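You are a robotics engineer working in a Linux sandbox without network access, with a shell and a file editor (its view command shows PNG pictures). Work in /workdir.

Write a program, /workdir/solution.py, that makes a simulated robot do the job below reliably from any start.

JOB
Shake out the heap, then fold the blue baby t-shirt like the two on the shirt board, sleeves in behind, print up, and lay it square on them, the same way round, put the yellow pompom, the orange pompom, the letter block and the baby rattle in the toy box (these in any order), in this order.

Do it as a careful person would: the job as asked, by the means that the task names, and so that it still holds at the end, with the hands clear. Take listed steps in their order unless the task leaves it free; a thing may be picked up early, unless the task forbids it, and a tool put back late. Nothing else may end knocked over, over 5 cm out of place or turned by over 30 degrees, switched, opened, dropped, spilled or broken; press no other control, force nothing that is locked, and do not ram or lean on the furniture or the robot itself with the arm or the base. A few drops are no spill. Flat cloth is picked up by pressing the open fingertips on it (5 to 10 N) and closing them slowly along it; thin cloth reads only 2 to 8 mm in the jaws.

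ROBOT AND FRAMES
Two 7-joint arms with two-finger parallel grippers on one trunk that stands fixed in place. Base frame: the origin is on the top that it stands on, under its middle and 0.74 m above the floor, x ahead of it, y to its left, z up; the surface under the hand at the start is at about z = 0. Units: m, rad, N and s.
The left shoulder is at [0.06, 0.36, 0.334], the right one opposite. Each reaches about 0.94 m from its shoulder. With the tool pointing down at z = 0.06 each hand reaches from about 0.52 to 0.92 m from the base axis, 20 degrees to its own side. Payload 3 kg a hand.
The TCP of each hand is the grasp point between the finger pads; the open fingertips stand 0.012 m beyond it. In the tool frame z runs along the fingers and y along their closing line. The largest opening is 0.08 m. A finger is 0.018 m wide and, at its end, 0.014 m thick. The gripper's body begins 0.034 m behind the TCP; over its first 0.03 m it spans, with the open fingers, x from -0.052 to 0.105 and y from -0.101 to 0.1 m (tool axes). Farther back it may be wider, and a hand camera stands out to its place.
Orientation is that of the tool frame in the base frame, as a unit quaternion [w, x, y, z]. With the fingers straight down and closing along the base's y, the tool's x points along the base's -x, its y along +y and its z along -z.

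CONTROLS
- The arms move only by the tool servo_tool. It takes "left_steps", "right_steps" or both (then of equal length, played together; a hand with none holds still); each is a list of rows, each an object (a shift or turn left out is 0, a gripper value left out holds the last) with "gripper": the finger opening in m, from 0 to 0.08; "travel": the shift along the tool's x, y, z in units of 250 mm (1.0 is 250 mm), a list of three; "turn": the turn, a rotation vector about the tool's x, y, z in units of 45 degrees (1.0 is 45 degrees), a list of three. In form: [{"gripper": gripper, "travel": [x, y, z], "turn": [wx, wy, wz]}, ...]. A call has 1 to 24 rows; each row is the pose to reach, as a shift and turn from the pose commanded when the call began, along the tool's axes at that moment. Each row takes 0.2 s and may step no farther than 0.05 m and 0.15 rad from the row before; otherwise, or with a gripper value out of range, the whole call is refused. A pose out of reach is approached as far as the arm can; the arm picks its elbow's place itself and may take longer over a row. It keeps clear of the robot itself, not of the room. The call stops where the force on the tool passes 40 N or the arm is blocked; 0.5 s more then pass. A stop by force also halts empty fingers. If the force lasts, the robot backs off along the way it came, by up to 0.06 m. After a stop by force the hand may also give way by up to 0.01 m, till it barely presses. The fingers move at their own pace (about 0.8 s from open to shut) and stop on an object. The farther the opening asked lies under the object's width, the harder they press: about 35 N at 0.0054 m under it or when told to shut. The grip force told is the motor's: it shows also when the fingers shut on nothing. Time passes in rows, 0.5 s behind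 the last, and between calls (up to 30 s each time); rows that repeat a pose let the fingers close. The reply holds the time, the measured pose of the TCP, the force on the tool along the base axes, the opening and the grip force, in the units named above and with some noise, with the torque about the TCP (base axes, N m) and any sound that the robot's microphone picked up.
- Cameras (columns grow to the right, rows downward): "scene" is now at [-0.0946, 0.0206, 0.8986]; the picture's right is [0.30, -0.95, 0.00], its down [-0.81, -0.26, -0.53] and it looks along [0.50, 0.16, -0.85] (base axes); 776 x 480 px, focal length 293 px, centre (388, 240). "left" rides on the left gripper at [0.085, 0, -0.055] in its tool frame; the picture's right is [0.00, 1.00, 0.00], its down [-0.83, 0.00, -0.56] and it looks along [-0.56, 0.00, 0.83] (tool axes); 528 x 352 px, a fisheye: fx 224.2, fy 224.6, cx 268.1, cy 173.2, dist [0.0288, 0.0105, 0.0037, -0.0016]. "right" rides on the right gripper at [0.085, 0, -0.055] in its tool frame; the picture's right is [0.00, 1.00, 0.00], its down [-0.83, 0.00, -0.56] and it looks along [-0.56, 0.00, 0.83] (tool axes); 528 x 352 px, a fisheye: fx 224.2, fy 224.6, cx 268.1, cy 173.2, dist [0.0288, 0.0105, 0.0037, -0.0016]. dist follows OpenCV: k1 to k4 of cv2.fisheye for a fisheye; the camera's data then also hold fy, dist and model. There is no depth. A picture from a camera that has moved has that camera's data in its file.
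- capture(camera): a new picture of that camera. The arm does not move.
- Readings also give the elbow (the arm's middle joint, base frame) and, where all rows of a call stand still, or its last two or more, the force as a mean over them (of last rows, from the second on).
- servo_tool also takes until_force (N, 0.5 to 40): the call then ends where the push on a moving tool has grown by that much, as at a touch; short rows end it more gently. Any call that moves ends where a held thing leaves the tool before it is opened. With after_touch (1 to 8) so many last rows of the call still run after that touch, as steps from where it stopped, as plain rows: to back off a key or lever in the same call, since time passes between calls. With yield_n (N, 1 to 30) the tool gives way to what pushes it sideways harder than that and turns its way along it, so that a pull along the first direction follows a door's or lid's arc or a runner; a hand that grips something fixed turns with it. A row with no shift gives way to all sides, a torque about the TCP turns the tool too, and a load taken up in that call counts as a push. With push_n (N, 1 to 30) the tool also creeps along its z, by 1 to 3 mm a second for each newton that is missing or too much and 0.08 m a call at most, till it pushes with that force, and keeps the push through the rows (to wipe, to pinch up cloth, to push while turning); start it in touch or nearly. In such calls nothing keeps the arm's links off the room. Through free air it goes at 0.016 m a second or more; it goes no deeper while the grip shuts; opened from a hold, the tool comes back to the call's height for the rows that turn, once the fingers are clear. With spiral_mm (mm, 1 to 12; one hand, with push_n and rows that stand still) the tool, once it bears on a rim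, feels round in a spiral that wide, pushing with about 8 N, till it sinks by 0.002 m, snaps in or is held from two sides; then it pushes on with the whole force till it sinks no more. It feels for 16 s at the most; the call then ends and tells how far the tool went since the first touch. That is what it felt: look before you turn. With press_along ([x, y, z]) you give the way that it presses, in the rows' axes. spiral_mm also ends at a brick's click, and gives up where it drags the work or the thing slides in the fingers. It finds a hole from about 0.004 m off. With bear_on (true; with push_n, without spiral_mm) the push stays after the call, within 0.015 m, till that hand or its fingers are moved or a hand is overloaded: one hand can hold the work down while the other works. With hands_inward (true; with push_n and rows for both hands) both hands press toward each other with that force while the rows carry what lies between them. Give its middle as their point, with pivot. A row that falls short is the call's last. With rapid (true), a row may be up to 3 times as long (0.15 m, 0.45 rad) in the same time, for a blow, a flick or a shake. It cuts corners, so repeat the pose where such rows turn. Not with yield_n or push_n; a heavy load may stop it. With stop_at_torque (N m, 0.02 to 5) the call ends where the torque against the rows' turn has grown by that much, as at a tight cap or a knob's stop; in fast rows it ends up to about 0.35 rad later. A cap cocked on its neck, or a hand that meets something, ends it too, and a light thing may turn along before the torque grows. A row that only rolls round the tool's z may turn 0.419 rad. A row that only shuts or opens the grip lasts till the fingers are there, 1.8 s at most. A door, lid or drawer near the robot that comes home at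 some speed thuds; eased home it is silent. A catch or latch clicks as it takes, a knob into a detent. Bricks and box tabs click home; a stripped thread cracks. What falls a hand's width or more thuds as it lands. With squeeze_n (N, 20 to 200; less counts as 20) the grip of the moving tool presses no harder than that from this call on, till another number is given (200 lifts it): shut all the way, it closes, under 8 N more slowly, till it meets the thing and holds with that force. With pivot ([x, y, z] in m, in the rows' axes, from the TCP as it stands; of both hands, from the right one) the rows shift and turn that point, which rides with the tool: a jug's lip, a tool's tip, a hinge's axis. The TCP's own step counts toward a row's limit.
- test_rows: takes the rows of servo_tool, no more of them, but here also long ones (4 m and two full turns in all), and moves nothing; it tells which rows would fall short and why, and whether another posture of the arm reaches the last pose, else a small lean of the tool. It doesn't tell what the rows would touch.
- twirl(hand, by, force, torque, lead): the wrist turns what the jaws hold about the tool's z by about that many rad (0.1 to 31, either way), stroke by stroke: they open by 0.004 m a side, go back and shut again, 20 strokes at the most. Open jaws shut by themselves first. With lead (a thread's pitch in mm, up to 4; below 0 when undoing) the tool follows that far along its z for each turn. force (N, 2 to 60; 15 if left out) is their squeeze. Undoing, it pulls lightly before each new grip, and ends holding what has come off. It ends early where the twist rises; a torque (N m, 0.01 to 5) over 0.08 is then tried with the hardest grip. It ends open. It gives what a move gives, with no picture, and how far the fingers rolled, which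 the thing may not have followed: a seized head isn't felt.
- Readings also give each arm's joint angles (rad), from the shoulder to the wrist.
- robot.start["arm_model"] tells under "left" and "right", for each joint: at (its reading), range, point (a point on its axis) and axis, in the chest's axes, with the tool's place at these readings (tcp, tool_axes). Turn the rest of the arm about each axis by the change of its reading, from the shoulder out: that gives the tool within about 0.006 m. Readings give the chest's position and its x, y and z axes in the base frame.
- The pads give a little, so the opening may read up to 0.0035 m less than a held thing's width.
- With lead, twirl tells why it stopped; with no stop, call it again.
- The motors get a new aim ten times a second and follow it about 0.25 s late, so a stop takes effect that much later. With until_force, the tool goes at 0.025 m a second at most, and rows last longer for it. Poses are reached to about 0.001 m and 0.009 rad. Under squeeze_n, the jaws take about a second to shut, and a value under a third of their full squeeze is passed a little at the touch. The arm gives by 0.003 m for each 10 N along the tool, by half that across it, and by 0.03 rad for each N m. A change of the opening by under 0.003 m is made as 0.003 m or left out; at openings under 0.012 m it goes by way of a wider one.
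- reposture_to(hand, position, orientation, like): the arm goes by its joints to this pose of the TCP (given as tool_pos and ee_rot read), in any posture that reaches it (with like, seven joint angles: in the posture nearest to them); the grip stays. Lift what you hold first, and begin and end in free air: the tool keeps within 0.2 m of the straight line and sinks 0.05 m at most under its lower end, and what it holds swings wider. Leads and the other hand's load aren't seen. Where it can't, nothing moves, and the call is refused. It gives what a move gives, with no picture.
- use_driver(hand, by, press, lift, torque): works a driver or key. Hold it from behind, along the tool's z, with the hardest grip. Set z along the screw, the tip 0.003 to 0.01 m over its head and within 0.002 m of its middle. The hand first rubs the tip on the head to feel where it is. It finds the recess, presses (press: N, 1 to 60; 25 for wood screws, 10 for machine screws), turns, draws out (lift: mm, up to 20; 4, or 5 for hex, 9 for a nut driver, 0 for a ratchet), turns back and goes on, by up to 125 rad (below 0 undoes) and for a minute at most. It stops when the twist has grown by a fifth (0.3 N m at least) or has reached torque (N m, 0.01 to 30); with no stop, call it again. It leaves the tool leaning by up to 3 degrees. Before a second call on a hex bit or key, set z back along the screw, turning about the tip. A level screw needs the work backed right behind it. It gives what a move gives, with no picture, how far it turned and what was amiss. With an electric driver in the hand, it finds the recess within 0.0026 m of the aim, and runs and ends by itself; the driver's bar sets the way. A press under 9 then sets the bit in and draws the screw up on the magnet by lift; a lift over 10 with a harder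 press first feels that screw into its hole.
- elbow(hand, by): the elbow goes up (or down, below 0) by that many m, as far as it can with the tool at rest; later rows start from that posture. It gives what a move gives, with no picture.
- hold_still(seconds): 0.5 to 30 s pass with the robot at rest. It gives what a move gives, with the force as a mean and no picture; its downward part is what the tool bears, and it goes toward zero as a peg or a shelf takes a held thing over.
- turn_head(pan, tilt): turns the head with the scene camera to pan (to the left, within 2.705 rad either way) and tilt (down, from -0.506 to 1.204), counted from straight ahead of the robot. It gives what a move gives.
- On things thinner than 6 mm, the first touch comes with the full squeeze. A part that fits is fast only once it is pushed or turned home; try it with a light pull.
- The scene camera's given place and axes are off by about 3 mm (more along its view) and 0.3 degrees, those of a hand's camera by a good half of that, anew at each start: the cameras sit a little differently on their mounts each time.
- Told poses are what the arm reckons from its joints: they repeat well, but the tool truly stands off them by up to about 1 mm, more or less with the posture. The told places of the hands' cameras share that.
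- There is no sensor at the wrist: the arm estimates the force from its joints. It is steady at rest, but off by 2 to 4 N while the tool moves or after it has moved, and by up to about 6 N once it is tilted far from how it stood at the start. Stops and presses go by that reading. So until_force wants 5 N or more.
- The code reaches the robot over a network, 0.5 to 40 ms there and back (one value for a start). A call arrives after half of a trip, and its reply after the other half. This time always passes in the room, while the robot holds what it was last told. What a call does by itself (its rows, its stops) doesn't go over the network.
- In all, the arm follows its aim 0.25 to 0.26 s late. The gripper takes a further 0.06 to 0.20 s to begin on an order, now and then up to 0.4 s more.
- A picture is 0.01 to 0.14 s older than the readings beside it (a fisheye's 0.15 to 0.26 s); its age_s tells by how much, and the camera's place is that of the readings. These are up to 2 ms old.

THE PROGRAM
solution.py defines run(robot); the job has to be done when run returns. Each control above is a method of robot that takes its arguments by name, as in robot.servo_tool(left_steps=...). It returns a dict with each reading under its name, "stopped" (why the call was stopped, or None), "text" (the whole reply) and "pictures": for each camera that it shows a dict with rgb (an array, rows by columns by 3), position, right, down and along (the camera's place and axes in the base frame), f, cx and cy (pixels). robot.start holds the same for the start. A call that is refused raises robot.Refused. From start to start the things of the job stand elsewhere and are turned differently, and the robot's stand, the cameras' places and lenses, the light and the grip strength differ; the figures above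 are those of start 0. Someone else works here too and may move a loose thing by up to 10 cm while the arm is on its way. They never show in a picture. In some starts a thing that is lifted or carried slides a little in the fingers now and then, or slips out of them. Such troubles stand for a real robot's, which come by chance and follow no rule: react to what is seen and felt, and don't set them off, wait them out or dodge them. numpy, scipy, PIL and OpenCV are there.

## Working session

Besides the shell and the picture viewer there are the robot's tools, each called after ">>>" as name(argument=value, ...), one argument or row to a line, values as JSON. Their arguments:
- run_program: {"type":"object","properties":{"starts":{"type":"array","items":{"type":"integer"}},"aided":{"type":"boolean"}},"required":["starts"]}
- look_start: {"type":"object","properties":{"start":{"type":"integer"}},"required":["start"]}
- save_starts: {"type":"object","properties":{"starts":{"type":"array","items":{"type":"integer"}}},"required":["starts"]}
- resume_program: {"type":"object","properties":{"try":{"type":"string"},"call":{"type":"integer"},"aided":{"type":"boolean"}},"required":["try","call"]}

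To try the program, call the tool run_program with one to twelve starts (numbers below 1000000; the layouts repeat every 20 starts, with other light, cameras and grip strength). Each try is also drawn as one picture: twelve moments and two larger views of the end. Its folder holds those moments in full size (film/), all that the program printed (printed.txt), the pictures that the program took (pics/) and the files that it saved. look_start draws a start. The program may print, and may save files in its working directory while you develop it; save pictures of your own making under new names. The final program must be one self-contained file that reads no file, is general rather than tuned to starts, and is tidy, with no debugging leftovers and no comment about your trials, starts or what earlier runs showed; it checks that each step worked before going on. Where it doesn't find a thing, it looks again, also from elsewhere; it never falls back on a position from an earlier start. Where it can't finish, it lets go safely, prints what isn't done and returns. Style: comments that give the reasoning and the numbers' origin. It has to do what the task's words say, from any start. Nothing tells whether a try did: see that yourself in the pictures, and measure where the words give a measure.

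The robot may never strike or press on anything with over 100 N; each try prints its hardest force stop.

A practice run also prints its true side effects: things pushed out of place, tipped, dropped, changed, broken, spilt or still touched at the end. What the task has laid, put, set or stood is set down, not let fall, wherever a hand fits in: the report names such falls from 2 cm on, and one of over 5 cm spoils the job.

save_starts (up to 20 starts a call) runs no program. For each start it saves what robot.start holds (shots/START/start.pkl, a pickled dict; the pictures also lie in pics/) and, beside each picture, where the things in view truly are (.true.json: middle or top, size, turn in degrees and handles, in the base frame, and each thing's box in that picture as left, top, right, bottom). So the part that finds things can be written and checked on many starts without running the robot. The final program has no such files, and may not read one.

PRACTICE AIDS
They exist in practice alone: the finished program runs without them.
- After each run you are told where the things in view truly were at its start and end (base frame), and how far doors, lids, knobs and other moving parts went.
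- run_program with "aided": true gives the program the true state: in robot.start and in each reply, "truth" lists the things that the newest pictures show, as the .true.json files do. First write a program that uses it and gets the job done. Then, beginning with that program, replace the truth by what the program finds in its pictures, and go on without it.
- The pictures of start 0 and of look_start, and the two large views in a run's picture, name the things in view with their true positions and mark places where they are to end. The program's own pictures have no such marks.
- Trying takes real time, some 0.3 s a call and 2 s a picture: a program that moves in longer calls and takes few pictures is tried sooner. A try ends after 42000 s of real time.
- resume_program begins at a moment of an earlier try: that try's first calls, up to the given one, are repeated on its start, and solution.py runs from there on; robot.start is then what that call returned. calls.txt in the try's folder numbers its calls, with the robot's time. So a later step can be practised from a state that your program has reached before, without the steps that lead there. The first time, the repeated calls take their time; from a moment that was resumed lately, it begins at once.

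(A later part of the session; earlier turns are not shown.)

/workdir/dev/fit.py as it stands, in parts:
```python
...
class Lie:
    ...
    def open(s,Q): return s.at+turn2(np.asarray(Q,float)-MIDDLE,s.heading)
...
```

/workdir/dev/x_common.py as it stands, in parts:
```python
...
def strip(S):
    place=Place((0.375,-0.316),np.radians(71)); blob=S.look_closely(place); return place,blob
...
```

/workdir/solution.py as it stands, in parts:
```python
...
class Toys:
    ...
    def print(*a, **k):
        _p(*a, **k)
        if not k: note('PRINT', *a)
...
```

```bash
cd /workdir; cat src/60_shirt.py
```

```text
# ---------------------------------------------------------------- handling the shirt

ROUNDS, FOLDINGS = 22, 5    # in all, the shirt is taken up this often at most to get it flat, and folded this often
EMPTY = 0.0007              # empty jaws read 0, and the thinnest hold reads 0.0015


def edge_near(on_cloth, at, out, bite, slide):
    """A point near `at` that lies `bite` inside an edge facing `out`; it may slide along that edge."""
    runs, found = np.arange(-0.09, 0.05, 0.002), []
    for aside in np.arange(-slide, slide + 0.001, 0.005):
        ray = Place(at, out).world(np.column_stack([runs, np.full(len(runs), aside)]))
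        # The middle half of a finger has to be on the cloth.
        inside = np.all([on_cloth(ray + side * unit(out + np.pi / 2)) for side in (-0.004, 0.004)], 0)
        last = len(runs) - 1 - inside[::-1].argmax()
        if 8 <= last < len(runs) - 1 and inside[last - 8:last].all():
            # The edge of a corner that is tucked under falls back faster than this allows for.
            found.append((runs[last] - 0.7 * abs(aside), ray[last] - bite * unit(out)))
    if not found:
        raise Setback('the edge of the shirt is no longer where it was seen')
    return max(found, key=lambda option: option[0])[1]


def descent(pose, out, bite=BITE):
    """The open hand's way down to a pinch."""
    return [astride(pose, out, bite).raised(pose.z + 0.125), astride(pose, out, bite)]


def arcs(poses, crease, layers, sway=0.0):
    """The paths of pinched cloth over a crease to its mirror image, flat enough to leave it slack.

    On the way they swing by `sway` toward the crease's first point.
    """
    goals, swing = {}, sway * unit(bearing(crease[0] - crease[1]))
    for hand, pose in poses.items():
        end = mirrored(pose.at, crease)
        middle, rise = (pose.at + end) / 2, np.clip(0.42 * length(end - pose.at), 0.04, 0.09)
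        # Each layer of the shirt lies about 0.005 thick.
        low = FINGERTIP + 0.005 * (layers + 1)
        goals[hand] = [pose.but(at=middle + (pose.at - middle) * np.cos(t) + swing * np.sin(t),
                                z=pose.z + (low - pose.z) * t / np.pi + rise * np.sin(t)) for t in np.linspace(0, np.pi, 9)[1:]]
    return goals


class Shirt:
    """Everything that is done to the blue shirt."""

    def __init__(self, rig, desk):
        self.rig, self.desk, self.plan = rig, desk, Planner(desk)
        self.holding, self.shaken, self.stretches, self.rounds = set(), False, 0, 0

    # ---- looking

    def seen_by(self, cameras, z=0.004):
        blob = TopView([self.rig.picture(camera) for camera in cameras], z).shirt()
        if blob is None:
            raise Setback('the shirt is not in view')
        return blob

    def look(self):
        """The shirt from the head, with the arms out of the way; failing that, from a hand."""
        self.rig.park()
        try:
            return self.seen_by(['scene'])
        except Setback:
            self.rig.move({'left': Pose((0.3, 0.2), 0.45, -0.5), 'right': Pose((0.3, -0.3), 0.45, 0)}, rest=1)
            return self.seen_by(HANDS)

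    def look_closely(self, middle, z):
        """The whole shirt from the right hand's camera, which is better aligned than the head's."""
        for higher in (0, 0.04):
            self.rig.view_from(overhead('right', middle, self.desk.ground(middle) + z + higher))
            blob = self.seen_by(['right'], self.desk.ground(middle) + 0.008)
            if blob.whole and length(blob.centre - middle) < 0.06:
                return blob
            middle = blob.centre
        raise Setback('the shirt is not where it was left')

    # ---- handling cloth

    def can(self, goals):
        """Whether the hands have room all along their paths, and the arms can follow."""
        poses = itertools.chain(*self.rig.paths(goals, 0.03, 0.3).values())
        return all(hand_room(self.desk.room, pose) > -0.003 for pose in poses) and self.rig.reaches(goals)

    def hover(self, blob, poses, out, ground, bite):
        """Look from just above a pinch; gives that look, where `blob` lies in it, and the share of the rim that agrees."""
        self.rig.move(each(poses, lambda pose: astride(pose, out, bite).raised(ground + 0.14)), rest=1)
        near, known = self.seen_by(poses, ground + 0.004), Outline(blob.polygon - blob.centre)
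        shift = known.settle(Place(blob.centre, 0), near)
        return near, shift, np.mean(np.abs(beyond(known.polygon, shift.own(near.rim))) < 0.008)

    def pinch(self, blob, poses, out, ground=0.0, bite=BITE, slide=0.03):
        """Pinch the edge of thin cloth at one or two poses, which were planned on `blob`.

        The last look puts them right; the correction is given back as a function of points.
        """
        near, shift, agreed = self.hover(blob, poses, out, ground, bite)
        if agreed < 0.6:
            shift = Place(blob.centre, 0)

        def corrected(points):
            return shift.world(points - blob.centre)

        def on_cloth(points):
            return np.where(near.view.sees(points), beyond(near.polygon, points), beyond(corrected(blob.polygon), points)) < 0

        out += shift.heading
        poses = each(poses, lambda pose: pose.but(at=edge_near(on_cloth, corrected(pose.at), out, bite, slide),
                                                  facing=pose.facing + shift.heading))
        held = self.close_on(poses, out, ground, bite)
        self.check_hold()
        return held, corrected

    def scoop(self, blob, poses, out, ground, bite):
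        """Pinch the shoulders of the folded shirt; a hand that stays empty tries again, deeper and more tilted.

        Seen aslant its thick edges seem up to 0.017 off, so the last look only tells whether it is still there.
        """
        _, shift, agreed = self.hover(blob, poses, out, ground, bite)
        if agreed < 0.45 or length(shift.at - blob.centre) > 0.024:
            raise Setback('the shirt is not where it was left')
        held = self.close_on(poses, out, ground, bite, TILT)
        for deeper, tilt in ((0.008, 0.2), (0.014, 0.26)):
            again = {hand: pose.but(at=pose.at - deeper * unit(out)) for hand, pose in poses.items() if self.rig.opening(hand) < EMPTY}
            if again:
                note('again', *again)
                self.release(again)
                held.update(self.close_on(again, out, ground, bite + deeper, tilt))
        self.check_hold()
        return held

    def close_on(self, poses, out, ground, bite, tilt=0.0):
        """Set the open fingers astride an edge that faces `out`, press and shut them; gives the poses of the hold."""
        def room(tilt):
            return min(hand_room(self.desk.room, astride(pose, out, bite, tilt)) for pose in poses.values())

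        tilt = next((less for less in np.linspace(tilt, 0, 7) if room(less) > 0.003), 0.0)
        if room(tilt) < -0.005:
            raise Setback('there is no room for the hand at the edge of the shirt')
        starts = each(poses, lambda pose: astride(pose, out, bite, tilt))
        if bite > 0.028: note('tilt', tilt)
        self.rig.move(each(starts, lambda start: start.raised(ground + 0.045)))
        self.rig.feel_down(each(starts, lambda start: start.raised(ground + 0.008)))
        # Pressed, even the folded shirt is only 0.007 thick; a hand that stops much higher has met something else.
        if any(self.rig.pose(hand).z > ground + FINGERTIP + 0.018 for hand in poses):
            raise Setback('a hand did not get down to the cloth')
        # The hand follows the closing jaws so that the inner finger stands still and drags nothing.
        paths = {}
        for hand in poses:
            start, opening = self.rig.pose(hand), starts[hand].grip
            paths[hand] = [start.but(at=start.at - unit(out) * shut / 2, z=start.z - tilt * shut / 4, grip=opening - shut)
                           for shut in opening * np.array([0, 0, 0.2, 0.4, 0.6, 0.8, 1])]
        self.holding |= set(poses)
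        self.rig.play(paths, push_n=7)
        # Easing off the desk keeps the last squeeze from wedging the fingers against it.
        self.rig.play({hand: [self.rig.pose(hand).but(z=self.rig.pose(hand).z + 0.002, grip=0)] for hand in poses})
        return {hand: pose.but(z=self.rig.pose(hand).z, grip=0) for hand, pose in poses.items()}

    def check_hold(self):
        if any(self.rig.opening(hand) < EMPTY for hand in self.holding):
            raise Setback('the cloth is not in the jaws')

    def carry(self, goals, **options):
        self.rig.move(goals, **options)
        self.check_hold()

    def release(self, hands, way=np.zeros(2), room=None):
        """Let go, and wipe the edge that stood in the jaws down along `way`, as far as there is room."""
        self.rig.grip({hand: self.rig.opening(hand) + 0.014 for hand in hands})
        self.holding -= set(hands)
        room, goals = room or self.desk.room, {}
        for hand in hands:
            pose, runs = self.rig.pose(hand), np.linspace(0, WIPE, 7)[:, None] * way
            # The leading finger ends 0.025 ahead of the TCP.
            free = (hand_room(room, pose, runs) > 0.002) & (room(pose.at + runs + 0.025 * way, pose.z - FINGERTIP) > 0.004)
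            pose = pose.but(at=pose.at + runs[max(np.cumprod(free).sum() - 1, 0)])
            rising = unfolded(hand, pose)
            goals[hand] = [pose, pose, rising.but(z=pose.z + 0.04), rising.but(z=pose.z + 0.09, grip=PINCH_OPENING)]
        self.rig.aim_for(goals, step=0.03)

    def shake(self, times):
        """Jerk the hands down and up by 0.08, as fast as rows go."""
        paths = {}
        for hand in self.holding:
            pose = self.rig.pose(hand)
            paths[hand] = [pose.but(z=pose.z - 0.08), pose] * times + [pose]
        self.rig.play(paths, rapid=True)
        self.check_hold()

    def put_down(self):
        """After a setback: free the hands, laying what still hangs in them down along the lane."""
        held = [hand for hand in self.holding if self.rig.opening(hand) > EMPTY and self.rig.pose(hand).z > 0.1][:1]
        free = [hand for hand in HANDS if hand not in held]
        self.holding = set()
        self.rig.grip(dict.fromkeys(free, PINCH_OPENING))
        self.rig.park(free)
        for hand in held:
            pose, facing = self.rig.pose(hand), -0.6 if hand == 'left' else 0.6
            self.rig.aim_for({hand: [pose.but(z=0.45, lean=(0, 0)), Pose((0.53, self.desk.lane), 0.45, facing),
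                                     Pose((0.3, self.desk.lane), 0.06, facing)]})
            self.release([hand])

    # ---- shaking out

    def pinch_tip(self, hand, blob, merit, bite=BITE):
        """Pinch the shirt at the best point of its rim that the hand has room for."""
        tried = []
        for point in blob.rim[np.argsort(-merit(blob.rim))]:
            if any(length(point - other) < 0.025 for other in tried):
                continue
            tried.append(point)
            out = bearing(point - blob.points[length(blob.points - point) < 0.045].mean(0))
            at = point - bite * unit(out)
            ground = self.desk.ground(at)
            pose = Pose(at, ground + PINCH_HEIGHT, facing_for(hand, at, out, like=-0.5 if hand == 'left' else 0.4))
            start = astride(pose, out)
            # Nearer to its shoulder than 0.29 the arm is folded up.
            if (hand_room(self.desk.room, start) > 0.004 and self.desk.room(start.at, ground + 0.005) > -0.004
                    and length(start.at - SHOULDER[hand]) > 0.29 and self.can({hand: [*descent(pose, out), pose]})):
                return self.pinch(blob, {hand: pose}, out, ground, bite, slide=0.015)[0][hand]
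        raise Setback('no edge of the shirt can be reached')

    def loosen(self, blob):
        """Lift the heap by its rim, shake it and draw it toward the robot: a corner trails farthest."""
        lane = self.desk.lane
        hand, facing = ('left', -0.6) if length(blob.centre - SHOULDER['left']) < 0.72 else ('right', 0.4)
        self.rig.move({hand: Pose(blob.centre - 0.02 * unit(facing), 0.28, facing, PINCH_OPENING)}, rest=1)
        blob = self.seen_by([hand], self.desk.ground(blob.centre) + 0.012)
        # A deep grip would lift the heap as a clump, so the point that stands out most is taken.
        pose = self.pinch_tip(hand, blob, lambda rim: length(rim - blob.centre), bite=0.03)
        # From corner to corner the shirt is 0.43 long.
        high = Pose((0.45, lane + 0.02), 0.53, facing)
        self.carry({hand: [pose.but(z=pose.z + 0.135), high]})
        self.shake(3)
        self.shaken = True
        near = 0.21 if hand == 'left' else 0.28
        self.carry({hand: [high.but(at=(0.53, lane), z=0.45), high.but(at=(0.53, lane), z=0.36), high.but(at=(near, lane), z=0.04)]})
        self.release([hand])

    def stretch_out(self, blob, toward):
        """Hang the shirt from the corner that lies farthest `toward`, then from that and the lowest one.

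        Laid down from there it is smooth, with at most a fold along the line between the two.
        """
        lane, far = self.desk.lane, min(self.desk.wall - 0.11, 0.65)
        pose = self.pinch_tip('right', blob, lambda rim: rim @ unit(toward))
        high, low = Pose((0.27, lane), 0.55, 0.3), Pose((far, lane), 0.05, 0)
        self.carry({'right': [pose.but(z=0.15), high]})
        self.shake(3)
        self.carry({'right': [high.but(at=(0.22, lane), z=0.44), low]})
        # The elbow may have sunk over the lane, where it hides the shirt and is in the left hand's way.
        with contextlib.suppress(Setback):
            self.rig.call('elbow', hand='right', by=0.08)
        poses = {'left': self.pinch_tip('left', self.seen_by(['scene'], 0.008), lambda rim: -rim[:, 0]), 'right': low}
        # The left hand swings away from the right arm; then both draw apart till the cloth is taut.
        apart, middle, line = length(poses['left'].at - low.at), np.array([0.45, lane + 0.1]), 0.9
        hanging = self.plan.spread(poses, middle, line, apart - 0.02, 0.36)
        self.carry({hand: [poses[hand].but(z=0.1, at=poses[hand].at - (0.01 * (hand == 'right'), 0)), hanging[hand]] for hand in HANDS})
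        poses = self.tauten(hanging, min(apart + 0.05, 0.4))
        # If this has been needed before, the best landing didn't serve, so a later one is begun with.
        self.stretches += 1
        for cost, target, ends, way in self.plan.landings(DIAGONAL, DIAGONAL.grips, poses)[3 * (self.stretches - 1):]:
            lifting, laying = self.plan.laying(poses, ends, way, DIAGONAL.drop)
            if self.can({hand: lifting[hand] + laying[hand] for hand in HANDS}):
                note('stretch to', target.world((0.17, 0)), np.degrees(target.heading).round(), 'way', np.degrees(bearing(way)).round(), 'cost', np.sqrt(cost).round(3))
                return self.lay(poses, ends, way, DIAGONAL.drop)
        raise Setback('there is no room to lay the shirt down')

    def tauten(self, poses, most):
        """Draw the hands apart till the cloth pulls, or to the most that can lie between them."""
        line = poses['left'].at - poses['right'].at
        if most - length(line) < 0.006:
            return poses
        step, signs = unit(bearing(line)), {'left': 0.5, 'right': -0.5}
        goals = {hand: poses[hand].but(at=poses[hand].at + signs[hand] * (most - length(line)) * step) for hand in HANDS}
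        slack = 0.008 if self.rig.play(self.rig.paths(goals, 0.008, 0.1), until_force=5) else 0
        self.check_hold()
        return {hand: poses[hand].but(at=self.rig.pose(hand).at - signs[hand] * slack * step) for hand in HANDS}

    # ---- laying out flat, print down

    def way_to_fold(self, grips, crease, bite=BITE):
        """The best poses from which the arms can carry points over a crease, and the edge's bearing; or None."""
        _, ranked, out = self.plan.fold(grips, crease)
        for poses in ranked:
            over = arcs(poses, crease, 3)
            if self.can({hand: descent(pose, out, bite) + over[hand] for hand, pose in poses.items()}):
                return poses, out
        return None

    def lay(self, poses, ends, way, drop, width=0):
        """Lift the shirt, draw out pleats till the hands are `width` apart, shake it and lay it down."""
        lifting = self.plan.laying(poses, ends, way, drop)[0]
        self.carry(lifting)
        poses = self.tauten({hand: lifting[hand][-1] for hand in HANDS}, width)
        self.shake(2)
        self.carry(self.plan.laying(poses, ends, way, drop)[1], step=0.035)
        self.release(HANDS, way)

    def options(self, place, blob, hold):
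        """The ways to take a hold and lay the shirt anew, as cost, poses and landing."""
        up, out = print_is_up(place, blob) if hold in (HEM, SHOULDERS) else None, place.heading + hold.out
        for cost, ranked, grips in self.plan.takings(place, hold):
            for poses in itertools.islice((poses for poses in ranked if self.can(each(poses, lambda pose: descent(pose, out)))), 1):
                for more, *landing in self.plan.landings(hold, grips, poses, up)[:12]:
                    yield cost + more, poses, out, *landing

    def choose(self, places, blob, handicaps):
        """The best hold that shows and that the arms can take and lay down, with its poses and landing; or None."""
        options = [(cost + handicap, hold, *rest) for hold, handicap in handicaps.items()
                   if (place := hold.find(places, blob)) for cost, *rest in self.options(place, blob, hold)]
        for cost, hold, poses, out, target, ends, way in sorted(options, key=lambda option: option[0]):
            lifting, laying = self.plan.laying(poses, ends, way, hold.drop)
            if self.can({hand: descent(poses[hand], out) + lifting[hand] + laying[hand] for hand in HANDS}):
                note('lay_out', HOLDS.index(hold), 'to', target.world((0.17, 0)), np.degrees(target.heading).round(), 'cost', np.sqrt(cost).round(3), 'best', np.sqrt(min(o[0] for o in options)).round(3), 'crossing', np.degrees([crossing(points_of(poses)), crossing(ends)]).round())
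                return hold, poses, out, ends, way
        return None

    def open_out(self):
        """Shake the shirt out and bring it to lie flat and print down where it can be folded; gives place and look."""
        taken, failed = [], []
        while self.rounds < ROUNDS:
            self.rounds += 1
            try:
                blob = self.look()
                places = SHIRT.find(blob)
                place, flat = places[0], lies_flat(places[0], blob)
                # A fold across the shirt lets either end match the outline, so close rivals count too.
                places = [rival for rival in places if SHIRT.score(rival, blob) > 0.55 * SHIRT.score(place, blob)]
                note('open_out: area', round(blob.area, 4), 'shown', SHIRT.shown(place, blob).mean().round(2), 'flat', flat, 'up', print_is_up(place, blob), 'holds', [HOLDS.index(h) for h in HOLDS if h.find(places, blob)], 'at', place.world((0.17, 0)), np.degrees(place.heading).round())
                if self.shaken and blob.area > 0.08 and not print_is_up(place, blob):
                    close = self.look_closely(blob.centre, 0.42)
                    settled = SHIRT.settle(place, close)
                    flat = lies_flat(settled, close)
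                    note('close: flat', flat, 'area', round(close.area, 4), settled.world((0.17, 0)), np.degrees(settled.heading).round(1), 'costs', [np.sqrt(self.plan.fold(*f)[0]).round(3).item() for f in side_folds(settled)])
                    self.rig.park()
                    if flat and all(self.way_to_fold(*fold) for fold in side_folds(settled)):
                        return settled, close
                # Even folded twice the shirt covers more than this.
                heaped, choice = not self.shaken or blob.area < 0.035, None
                # Doubled lengthwise it covers less than 0.06, and other edges then pass for its hem or shoulders.
                doubtful = (HEM, SHOULDERS) if blob.area < 0.06 and SHIRT.shown(place, blob).mean() < 0.37 else ()
                if not heaped and len(taken) < (2 if doubtful else 5):
                    # A hold that has just left the shirt rumpled yields to the other; a failed one isn't tried again.
                    handicaps = {hold: ROUND_COST * (0.3 * (hold is HEM) + 1.5 * ([hold] == taken[-1:] and not flat) + 2 * (hold in doubtful))
                                 for hold in HOLDS if hold not in failed and not (taken and hold in doubtful)}
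                    choice = self.choose(places, blob, handicaps)
                if choice:
                    hold, poses, out, ends, way = choice
                    failed.append(hold)
                    self.lay(self.pinch(blob, poses, out)[0], ends, way, hold.drop, length(ends[0] - ends[1]))
                    taken.append(hold)
                else:
                    taken = []
                    if heaped:
                        self.loosen(blob)
                        blob = self.look()
                    self.stretch_out(blob, 0 if heaped else np.pi / 2)
                failed = []
            except Setback as setback:
                report(setback)
                self.put_down()
        raise GiveUp('the shirt could not be laid out flat')
```

```bash
cd /workdir; for s in 23 28 32 33 38 45; do echo "== $s"; grep -E "side |strip |upper|bundle |over " runs/047_start$s/log.txt | cut -c1-170; done
```

```text
== 23
side 1 edges [0.127 0.128 0.129 0.13  0.137 0.149 0.154 0.145]
side 1 edges [0.113 0.118 0.105 0.082 0.063 0.049 0.062 0.07 ]
side 1 edges [0.066 0.068 0.07  0.069 0.063 0.051 0.062 0.07 ]
side -1 edges [0.124 0.127 0.128 0.13  0.144 0.157 0.161 0.15 ]
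side -1 edges [0.059 0.063 0.067 0.068 0.071 0.073 0.077 0.082]
strip [ 0.471 -0.219] 207.8 sides [0.325 0.141] fill 0.92
upper [0.132]
bundle [ 0.559 -0.171] 23.4 sides [0.162 0.145] fill 0.96 duck [-0.04   0.007] 688 grips [ 0.034  0.061  0.034 -0.062]
bundle [ 0.521 -0.117] 18.8 sides [0.162 0.146] fill 0.96 duck [-0.039  0.006] 690 grips [ 0.034  0.062  0.034 -0.061]
bundle [ 0.521 -0.116] 18.1 sides [0.162 0.147] fill 0.96 duck [-0.039  0.006] 688 grips [ 0.034  0.063  0.034 -0.061]
bundle [ 0.427 -0.357] 358.1 sides [0.173 0.147] fill 0.96 duck [-0.032  0.006] 761 grips [ 0.032  0.061  0.032 -0.06 ]
over [ 0.003 -0.015 -0.007 -0.   ] turn -1.8
== 28
side 1 edges [0.129 0.128 0.126 0.123 0.161 0.184 0.191 0.15 ]
side 1 edges [0.121 0.12  0.092 0.084 0.076 0.077 0.078 0.076]
side 1 edges [0.065 0.07  0.072 0.076 0.077 0.078 0.078 0.076]
side -1 edges [0.121 0.123 0.127 0.129 0.174 0.173 0.166 0.153]
side -1 edges [0.08  0.078 0.077 0.077 0.077 0.078 0.081 0.08 ]
strip [ 0.436 -0.168] 211.2 sides [0.329 0.155] fill 0.96
upper [0.156]
bundle [ 0.52  -0.113] 32.1 sides [0.16  0.165] fill 0.94 duck [-0.035  0.01 ] 683 grips [ 0.033  0.069  0.033 -0.063]
bundle [ 0.521 -0.112] 32.6 sides [0.162 0.165] fill 0.94 duck [-0.035  0.01 ] 686 grips [ 0.034  0.068  0.034 -0.064]
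bundle [ 0.435 -0.382] 1.8 sides [0.177 0.164] fill 0.94 duck [-0.038  0.008] 718 grips [ 0.03   0.061  0.03  -0.059]
over [-0.002  0.009  0.002 -0.006] turn 2.3
== 32
side 1 edges [0.126 0.126 0.128 0.128 0.164 0.193 0.197 0.159]
side 1 edges [0.074 0.074 0.074 0.073 0.074 0.077 0.08  0.081]
side -1 edges [0.128 0.128 0.126 0.126 0.156 0.171 0.157 0.128]
side -1 edges [0.077 0.077 0.076 0.075 0.074 0.073 0.074 0.073]
strip [ 0.437 -0.114] 207.3 sides [0.333 0.148] fill 0.99
upper [0.148]
bundle [ 0.53  -0.073] 25.7 sides [0.169 0.161] fill 0.97 duck [-0.033  0.013] 713 grips [ 0.033  0.067  0.033 -0.065]
bundle [ 0.531 -0.073] 25.6 sides [0.169 0.161] fill 0.97 duck [-0.033  0.013] 708 grips [ 0.033  0.067  0.033 -0.065]
bundle [ 0.435 -0.356] 359.5 sides [0.171 0.163] fill 0.97 duck [-0.026  0.013] 697 grips [ 0.033  0.07   0.033 -0.05 ]
over [-0.005  0.    -0.002  0.   ] turn -0.1
== 33
side 1 edges [0.124 0.124 0.126 0.128 0.161 0.16  0.15  0.138]
side 1 edges [0.089 0.089 0.087 0.084 0.082 0.083 0.085 0.085]
side -1 edges [0.128 0.128 0.127 0.125 0.165 0.19  0.195 0.145]
side -1 edges [0.088 0.085 0.084 0.082 0.078 0.079 0.082 0.078]
strip [ 0.424 -0.15 ] 220.7 sides [0.328 0.171] fill 0.97
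upper [0.164]
bundle [ 0.504 -0.082] 44.4 sides [0.164 0.177] fill 0.96 duck [-0.036 -0.005] 520 grips [ 0.035  0.065  0.035 -0.067]
bundle [ 0.5   -0.085] 30.9 sides [0.165 0.177] fill 0.96 duck [-0.034 -0.007] 541 grips [ 0.035  0.066  0.035 -0.066]
bundle [ 0.501 -0.085] 30.6 sides [0.165 0.177] fill 0.96 duck [-0.034 -0.007] 546 grips [ 0.035  0.066  0.035 -0.066]
bundle [ 0.437 -0.354] 2.2 sides [0.17  0.174] fill 0.96 duck [-0.031 -0.003] 636 grips [ 0.033  0.067  0.033 -0.065]
over [-0.008  0.004  0.002  0.007] turn 1.9
== 38
side 1 edges [0.125 0.126 0.127 0.127 0.164 0.188 0.194 0.135]
side 1 edges [0.084 0.082 0.079 0.077 0.076 0.072 0.071 0.069]
side -1 edges [0.126 0.126 0.127 0.127 0.17  0.19  0.196 0.15 ]
side -1 edges [0.084 0.083 0.081 0.08  0.078 0.078 0.08  0.08 ]
strip [ 0.447 -0.228] 29.8 sides [0.331 0.162] fill 0.95
upper [0.149]
bundle [ 0.355 -0.284] 210.3 sides [0.169 0.184] fill 0.93 duck [-0.034 -0.005] 647 grips [ 0.034  0.067  0.034 -0.065]
bundle [ 0.413 -0.219] 288.6 sides [0.169 0.187] fill 0.92 duck [-0.033 -0.007] 641 grips [ 0.033  0.067  0.033 -0.065]
bundle [ 0.45  -0.167] 349.8 sides [0.17  0.187] fill 0.92 duck [-0.033 -0.007] 636 grips [ 0.033  0.066  0.033 -0.066]
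bundle [ 0.451 -0.166] 349.7 sides [0.171 0.187] fill 0.92 duck [-0.034 -0.007] 645 grips [ 0.033  0.066  0.033 -0.066]
bundle [ 0.398 -0.459] 362.2 sides [0.175 0.181] fill 0.92 duck [-0.022 -0.005] 678 grips [ 0.031  0.056  0.031 -0.058]
over [-0.003  0.015  0.001  0.006] turn 2.2
bundle [ 0.441 -0.362] 1.2 sides [0.175 0.182] fill 0.92 duck [-0.022 -0.005] 680 grips [ 0.031  0.057  0.031 -0.059]
bundle [ 0.443 -0.358] -0.8 sides [0.167 0.188] fill 0.89 duck [-0.008 -0.002] 678 grips [ 0.035  0.067  0.035 -0.057]
over [-0.012  0.013  0.002  0.012] turn 1.0
== 45
side 1 edges [0.13  0.129 0.124 0.123 0.165 0.169 0.159 0.142]
side 1 edges [0.096 0.093 0.088 0.084 0.08  0.076 0.093 0.093]
side 1 edges [0.084 0.085 0.085 0.084 0.081 0.077 0.093 0.093]
side 1 edges [0.086 0.088 0.088 0.087 0.085 0.082 0.075 0.07 ]
side -1 edges [0.121 0.123 0.125 0.127 0.179 0.202 0.207 0.169]
side -1 edges [0.061 0.06  0.06  0.059 0.058 0.058 0.058 0.057]
strip [ 0.396 -0.26 ] 213.4 sides [0.33  0.148] fill 0.99
upper [0.148]
strip [ 0.447 -0.225] 210.7 sides [0.328 0.15 ] fill 0.99
upper [0.149]
bundle [ 0.536 -0.171] 30.8 sides [0.171 0.155] fill 0.97 duck [-0.034  0.021] 764 grips [ 0.032  0.061  0.032 -0.062]
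bundle [ 0.451 -0.163] 30.1 sides [0.172 0.157] fill 0.96 duck [-0.033  0.02 ] 749 grips [ 0.032  0.062  0.032 -0.064]
bundle [ 0.45  -0.164] 29.9 sides [0.171 0.157] fill 0.96 duck [-0.033  0.02 ] 745 grips [ 0.032  0.062  0.032 -0.063]
bundle [ 0.432 -0.425] 358.8 sides [0.183 0.154] fill 0.92 duck [-0.031  0.02 ] 738 grips [ 0.027  0.057  0.027 -0.053]
over [-0.001 -0.006  0.007 -0.003] turn -1.2
```

```bash
cd /workdir; cat > dev/t_corr.py <<'E'
import glob,re,numpy as np
rows=[]
for f in sorted(glob.glob('runs/0[3-9]*_start*/log.txt')):
    prev=None
    for l in open(f):
        m=re.search(r'side (-?1) edges \[(.*)\]',l)
        if m:
            s=int(m.group(1)); e=np.array(m.group(2).split(),float)
            if prev and prev[0]==s and prev[1][4:].max()<0.135 and len(e)==len(prev[1]):
                k=prev[1].argmax(); rows.append((prev[1][k],f.split('/')[1],s,k,e[k],prev[1],e))
            prev=(s,e)
        elif 'open_out' in l: prev=None
for r in sorted(rows,key=lambda r:r[0]):
    print(r[1],r[2],'k',r[3],r[0],'->',r[4],(r[5]*1000).astype(int),(r[6]*1000).astype(int))
E
python3 dev/t_corr.py | tail -50; diff -q solution.py bak/src_047/../../solution.py; ls bak | tail -5
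```

```text
src_038
src_043
src_045
src_046
src_047Traceback (most recent call last):
  File "/workdir/dev/t_corr.py", line 8, in <module>
    s=int(m.group(1)); e=np.array(m.group(2).split(),float)
                         ~~~~~~~~^^^^^^^^^^^^^^^^^^^^^^^^^^
ValueError: could not convert string to float: '0.155]'
```

```bash
cd /workdir; cat > dev/t_b.py <<'E'
import glob,re,numpy as np
for f in sorted(glob.glob('runs/04[2-9]_start*/log.txt')):
    last={}; strip=None; up=None; want=False
    for l in open(f):
        m=re.search(r'side (-?1) edges \[(.*)\]',l)
        if m: last[int(m.group(1))]=np.array(m.group(2).split(),float)
        m=re.search(r'strip \[.*?\] (\S+) sides \[(.*?)\]',l)
        if m: strip=(float(m.group(1)),m.group(2)); want=True
        m=re.search(r'upper \[(.*?)\]',l)
        if m: up=m.group(1)
        m=re.search(r'bundle \[.*?\] (\S+) sides \[(.*?)\] fill (\S+) duck \[(.*?)\] (\d+)',l)
        if m and want and len(last)==2:
            want=False
            print(f.split('/')[1][:12].ljust(12),'hd %4.0f'%strip[0],'hem',last[1][:2].max(),last[-1][:2].max(),'top',last[1][5:].mean().round(3),last[-1][5:].mean().round(3),'strip',strip[1].split()[1],'up',up,'| bundle',m.group(2),m.group(3),'duck',m.group(4),m.group(5))
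E
python3 dev/t_b.py
```

```text
Traceback (most recent call last):
  File "/workdir/dev/t_b.py", line 6, in <module>
    if m: last[int(m.group(1))]=np.array(m.group(2).split(),float)
                                ~~~~~~~~^^^^^^^^^^^^^^^^^^^^^^^^^^
ValueError: could not convert string to float: '0.112]'
```

```bash
cd /workdir; sed -i 's/edges \\\[(\.\*)\\\]/edges \\[(.*?)\\]/' dev/t_corr.py dev/t_b.py; grep -n "edges" dev/t_corr.py dev/t_b.py; python3 dev/t_corr.py | tail -50; python3 dev/t_b.py
```

```text
dev/t_corr.py:6:        m=re.search(r'side (-?1) edges \[(.*?)\]',l)
dev/t_b.py:5:        m=re.search(r'side (-?1) edges \[(.*?)\]',l)
038_start12 1 k 0 0.091 -> 0.071 [91 86 85 83 80 77 74 72] [71 76 81 82 82 80 78 76]
045_start2 1 k 0 0.091 -> 0.083 [91 90 86 83 79 75 72 62] [83 85 84 82 79 75 72 64]
046_start35 -1 k 6 0.091 -> 0.081 [85 82 84 83 82 78 91 90] [85 84 85 87 87 86 81 73]
043_start4 1 k 0 0.092 -> 0.073 [92 88 85 80 77 76 76 72] [73 79 80 80 80 78 77 72]
046_start35 -1 k 0 0.092 -> 0.085 [92 89 86 83 80 76 87 87] [85 82 84 83 82 78 91 90]
046_start36 -1 k 0 0.092 -> 0.073 [92 88 85 81 79 82 85 84] [73 81 83 84 82 84 85 84]
045_start16 1 k 0 0.093 -> 0.081 [93 88 71 66 67 69 69 74] [81 79 68 68 69 70 70 73]
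046_start35 1 k 7 0.093 -> 0.077 [68 76 80 83 84 80 91 93] [70 76 80 84 85 87 86 77]
047_start45 1 k 6 0.093 -> 0.075 [84 85 85 84 81 77 93 93] [86 88 88 87 85 82 75 70]
045_start7 -1 k 0 0.094 -> 0.075 [94 89 83 78 69 62 60 60] [75 78 78 78 73 65 62 60]
046_start36 1 k 0 0.095 -> 0.08 [95 90 86 81 77 79 80 80] [80 82 83 82 80 81 82 81]
045_start15 1 k 0 0.096 -> 0.076 [96 92 89 83 82 80 81 83] [76 81 84 85 85 84 85 85]
047_start45 1 k 0 0.096 -> 0.084 [96 93 88 84 80 76 93 93] [84 85 85 84 81 77 93 93]
045_start2 1 k 0 0.097 -> 0.091 [97 93 87 85 81 76 74 66] [91 90 86 83 79 75 72 62]
038_start3 -1 k 0 0.098 -> 0.072 [98 98 67 59 55 54 55 55] [72 68 67 62 60 57 56 56]
038_start13 -1 k 0 0.1 -> 0.074 [100  95  88  81  77  72  72  65] [74 79 80 79 77 74 74 66]
045_start16 1 k 0 0.1 -> 0.071 [100  93  83  77  75  72  71  69] [71 75 77 77 76 72 71 70]
043_start6 1 k 0 0.101 -> 0.066 [101  98  72  71  70  70  70  68] [66 71 73 73 73 73 70 68]
037_start2 -1 k 0 0.102 -> 0.075 [102  99  97  94  93  91  91  89] [75 84 87 87 86 83 83 82]
037_start11 -1 k 7 0.106 -> 0.122 [ 86  90  99 102 102 100 103 106] [ 91  93  95 107 111 114 120 122]
037_start11 -1 k 7 0.107 -> 0.106 [ 99 104 103 105 104 100 105 107] [ 86  90  99 102 102 100 103 106]
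038_start18 -1 k 1 0.109 -> 0.073 [106 109  79  72  73  74  82  86] [68 73 76 76 76 76 83 86]
043_start6 -1 k 0 0.111 -> 0.076 [111 105  81  73  71  69  67  72] [76 77 78 77 74 70 66 69]
038_start13 1 k 1 0.112 -> 0.071 [108 112 103  83  70  72  72  71] [63 71 72 70 71 72 72 70]
037_start11 1 k 0 0.113 -> 0.088 [113 107  91  88  83  82  91  94] [88 89 88 86 81 80 88 90]
043_start9 -1 k 1 0.116 -> 0.076 [115 116  85  71  72  72  71  76] [69 76 77 76 74 73 72 74]
038_start8 -1 k 1 0.117 -> 0.077 [113 117  96  70  68  70  74  74] [77 77 75 66 68 72 74 74]
047_start23 1 k 1 0.118 -> 0.068 [113 118 105  82  63  49  62  70] [66 68 70 69 63 51 62 70]
038_start3 1 k 1 0.119 -> 0.07 [ 92 119 110  85  59  54  53  54] [65 70 74 73 58 54 54 55]
038_start8 1 k 0 0.12 -> 0.072 [120 119 104  85  74  74  77  78] [72 73 70 74 74 74 76 78]
043_start1 1 k 0 0.12 -> 0.067 [120 119 108  94  84  80  75  71] [67 71 76 79 80 78 75 70]
046_start35 1 k 0 0.12 -> 0.068 [120 117 104  94  86  82  90  93] [68 76 80 83 84 80 91 93]
047_start28 1 k 0 0.121 -> 0.065 [121 120  92  84  76  77  78  76] [65 70 72 76 77 78 78 76]
037_start11 -1 k 7 0.122 -> 0.091 [ 91  93  95 107 111 114 120 122] [81 83 87 93 95 95 93 91]
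038_start5 1 k 0 0.122 -> 0.072 [122 117  84  74  71  69  65  63] [72 73 74 75 74 71 67 63]
045_start11 -1 k 0 0.124 -> 0.073 [124 124  96  73  71  69  68  72] [73 75 75 74 72 69 67 69]
037_start5 1 k 0 0.125 -> 0.073 [125 125 110  87  76  72  68  65] [73 77 80 79 76 72 67 65]
043_start6 1 k 0 0.125 -> 0.073 [125 121 107  85  71  68  65  70] [73 76 76 76 72 69 66 69]
038_start18 1 k 0 0.126 -> 0.074 [126 123 107  90  75  73  72  67] [74 80 78 76 75 73 72 68]
043_start1 -1 k 0 0.126 -> 0.063 [126 124 120 105  97  90  85  81] [63 70 77 82 86 86 84 82]
046_start37 1 k 0 0.13 -> 0.08 [130 129 104  81  80  79  80  79] [80 85 85 84 81 80 81 79]
043_start1   hd   32 hem 0.071 0.07 top 0.074 0.084 strip 0.158 up 0.16 | bundle 0.181 0.173 0.91 duck -0.012  0.004 746
043_start10  hd   31 hem 0.079 0.077 top 0.077 0.084 strip 0.159 up 0.159 | bundle 0.177 0.169 0.95 duck -0.034  0.011 710
043_start10  hd  211 hem 0.069 0.072 top 0.071 0.065 strip 0.141 up 0.138 | bundle 0.189 0.145 0.95 duck -0.026  0.006 725
043_start14  hd  208 hem 0.079 0.078 top 0.078 0.066 strip 0.149 up 0.142 | bundle 0.176 0.176 0.91 duck -0.028  0.017 598
043_start4   hd  208 hem 0.079 0.065 top 0.076 0.072 strip 0.146 up 0.146 | bundle 0.176 0.156 0.96 duck -0.03 -0.   700
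043_start6   hd  204 hem 0.076 0.077 top 0.068 0.077 strip 0.149 up 0.142 | bundle 0.177 0.174 0.93 duck -0.029 -0.002 454
043_start9   hd  200 hem 0.081 0.076 top 0.077 0.073 strip 0.151 up 0.148 | bundle 0.176 0.162 0.94 duck -0.028  0.009 720
045_start0   hd   31 hem 0.089 0.087 top 0.076 0.07 strip 0.167 up 0.144 | bundle 0.172 0.187 0.91 duck -0.031  0.007 624
045_start11  hd  199 hem 0.078 0.057 top 0.081 0.074 strip 0.156 up 0.142 | bundle 0.177 0.158 0.94 duck -0.032  0.02  644
045_start11  hd  200 hem 0.085 0.075 top 0.076 0.068 strip 0.156 up 0.142 | bundle 0.165 0.163 0.93 duck -0.03   0.013 445
045_start15  hd   32 hem 0.081 0.087 top 0.085 0.083 strip 0.164 up 0.164 | bundle 0.177 0.175 0.96 duck -0.031  0.005 602
045_start16  hd  204 hem 0.075 0.068 top 0.071 0.068 strip 0.14 up 0.137 | bundle 0.176 0.155 0.95 duck -0.031  0.004 714
045_start17  hd  198 hem 0.079 0.066 top 0.083 0.078 strip 0.157 up 0.151 | bundle 0.173 0.153 0.99 duck -0.026  0.007 711
045_start19  hd   31 hem 0.088 0.084 top 0.077 0.082 strip 0.168 up 0.164 | bundle 0.169 0.179 0.95 duck -0.033  0.012 516
045_start19  hd   29 hem 0.086 0.075 top 0.073 0.07 strip 0.157 up 0.143 | bundle 0.172 0.164 0.95 duck -0.04   0.011 575
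045_start2   hd  218 hem 0.085 0.066 top 0.07 0.066 strip 0.145 up 0.138 | bundle 0.173 0.172 0.92 duck -0.03   0.014 645
045_start7   hd  215 hem 0.079 0.078 top 0.074 0.062 strip 0.152 up 0.141 | bundle 0.17  0.162 0.94 duck -0.029  0.003 666
046_start22  hd  210 hem 0.076 0.069 top 0.078 0.079 strip 0.154 up 0.151 | bundle 0.172 0.157 0.98 duck -0.029  0.006 671
046_start22  hd  212 hem 0.071 0.062 top 0.077 0.072 strip 0.147 up 0.14 | bundle 0.162 0.146 0.95 duck -0.031  0.006 656
046_start25  hd   40 hem 0.079 0.079 top 0.08 0.078 strip 0.155 up 0.153 | bundle 0.178 0.177 0.93 duck -0.032  0.005 712
046_start31  hd  200 hem 0.076 0.067 top 0.077 0.066 strip 0.143 up 0.139 | bundle 0.168 0.162 0.91 duck -0.041  0.011 635
046_start35  hd   30 hem 0.071 0.079 top 0.075 0.085 strip 0.166 up 0.158 | bundle 0.175 0.188 0.88 duck -0.032 -0.    656
046_start35  hd   31 hem 0.076 0.085 top 0.083 0.08 strip 0.165 up 0.165 | bundle 0.177 0.173 0.91 duck -0.024  0.009 675
046_start35  hd   29 hem 0.072 0.077 top 0.079 0.075 strip 0.15 up 0.145 | bundle 0.169 0.153 0.98 duck -0.037  0.003 621
046_start36  hd  209 hem 0.082 0.081 top 0.081 0.084 strip 0.162 up 0.162 | bundle 0.155 0.174 0.99 duck -0.039  0.011 707
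046_start36  hd  200 hem 0.069 0.068 top 0.069 0.077 strip 0.143 up 0.139 | bundle 0.17  0.148 0.97 duck -0.038  0.    781
046_start37  hd  211 hem 0.085 0.075 top 0.08 0.068 strip 0.152 up 0.146 | bundle 0.16  0.158 0.98 duck -0.039  0.008 711
046_start37  hd   28 hem 0.077 0.078 top 0.076 0.076 strip 0.151 up 0.145 | bundle 0.172 0.167 0.95 duck -0.033  0.009 586
047_start23  hd  208 hem 0.068 0.063 top 0.061 0.077 strip 0.141 up 0.132 | bundle 0.162 0.145 0.96 duck -0.04   0.007 688
047_start28  hd  211 hem 0.07 0.08 top 0.077 0.08 strip 0.155 up 0.156 | bundle 0.16  0.165 0.94 duck -0.035  0.01  683
047_start32  hd  207 hem 0.074 0.077 top 0.079 0.073 strip 0.148 up 0.148 | bundle 0.169 0.161 0.97 duck -0.033  0.013 713
047_start33  hd  221 hem 0.089 0.088 top 0.084 0.08 strip 0.171 up 0.164 | bundle 0.164 0.177 0.96 duck -0.036 -0.005 520
047_start38  hd   30 hem 0.084 0.084 top 0.071 0.079 strip 0.162 up 0.149 | bundle 0.169 0.184 0.93 duck -0.034 -0.005 647
047_start45  hd  211 hem 0.088 0.061 top 0.076 0.058 strip 0.15 up 0.149 | bundle 0.171 0.155 0.97 duck -0.034  0.021 764
```

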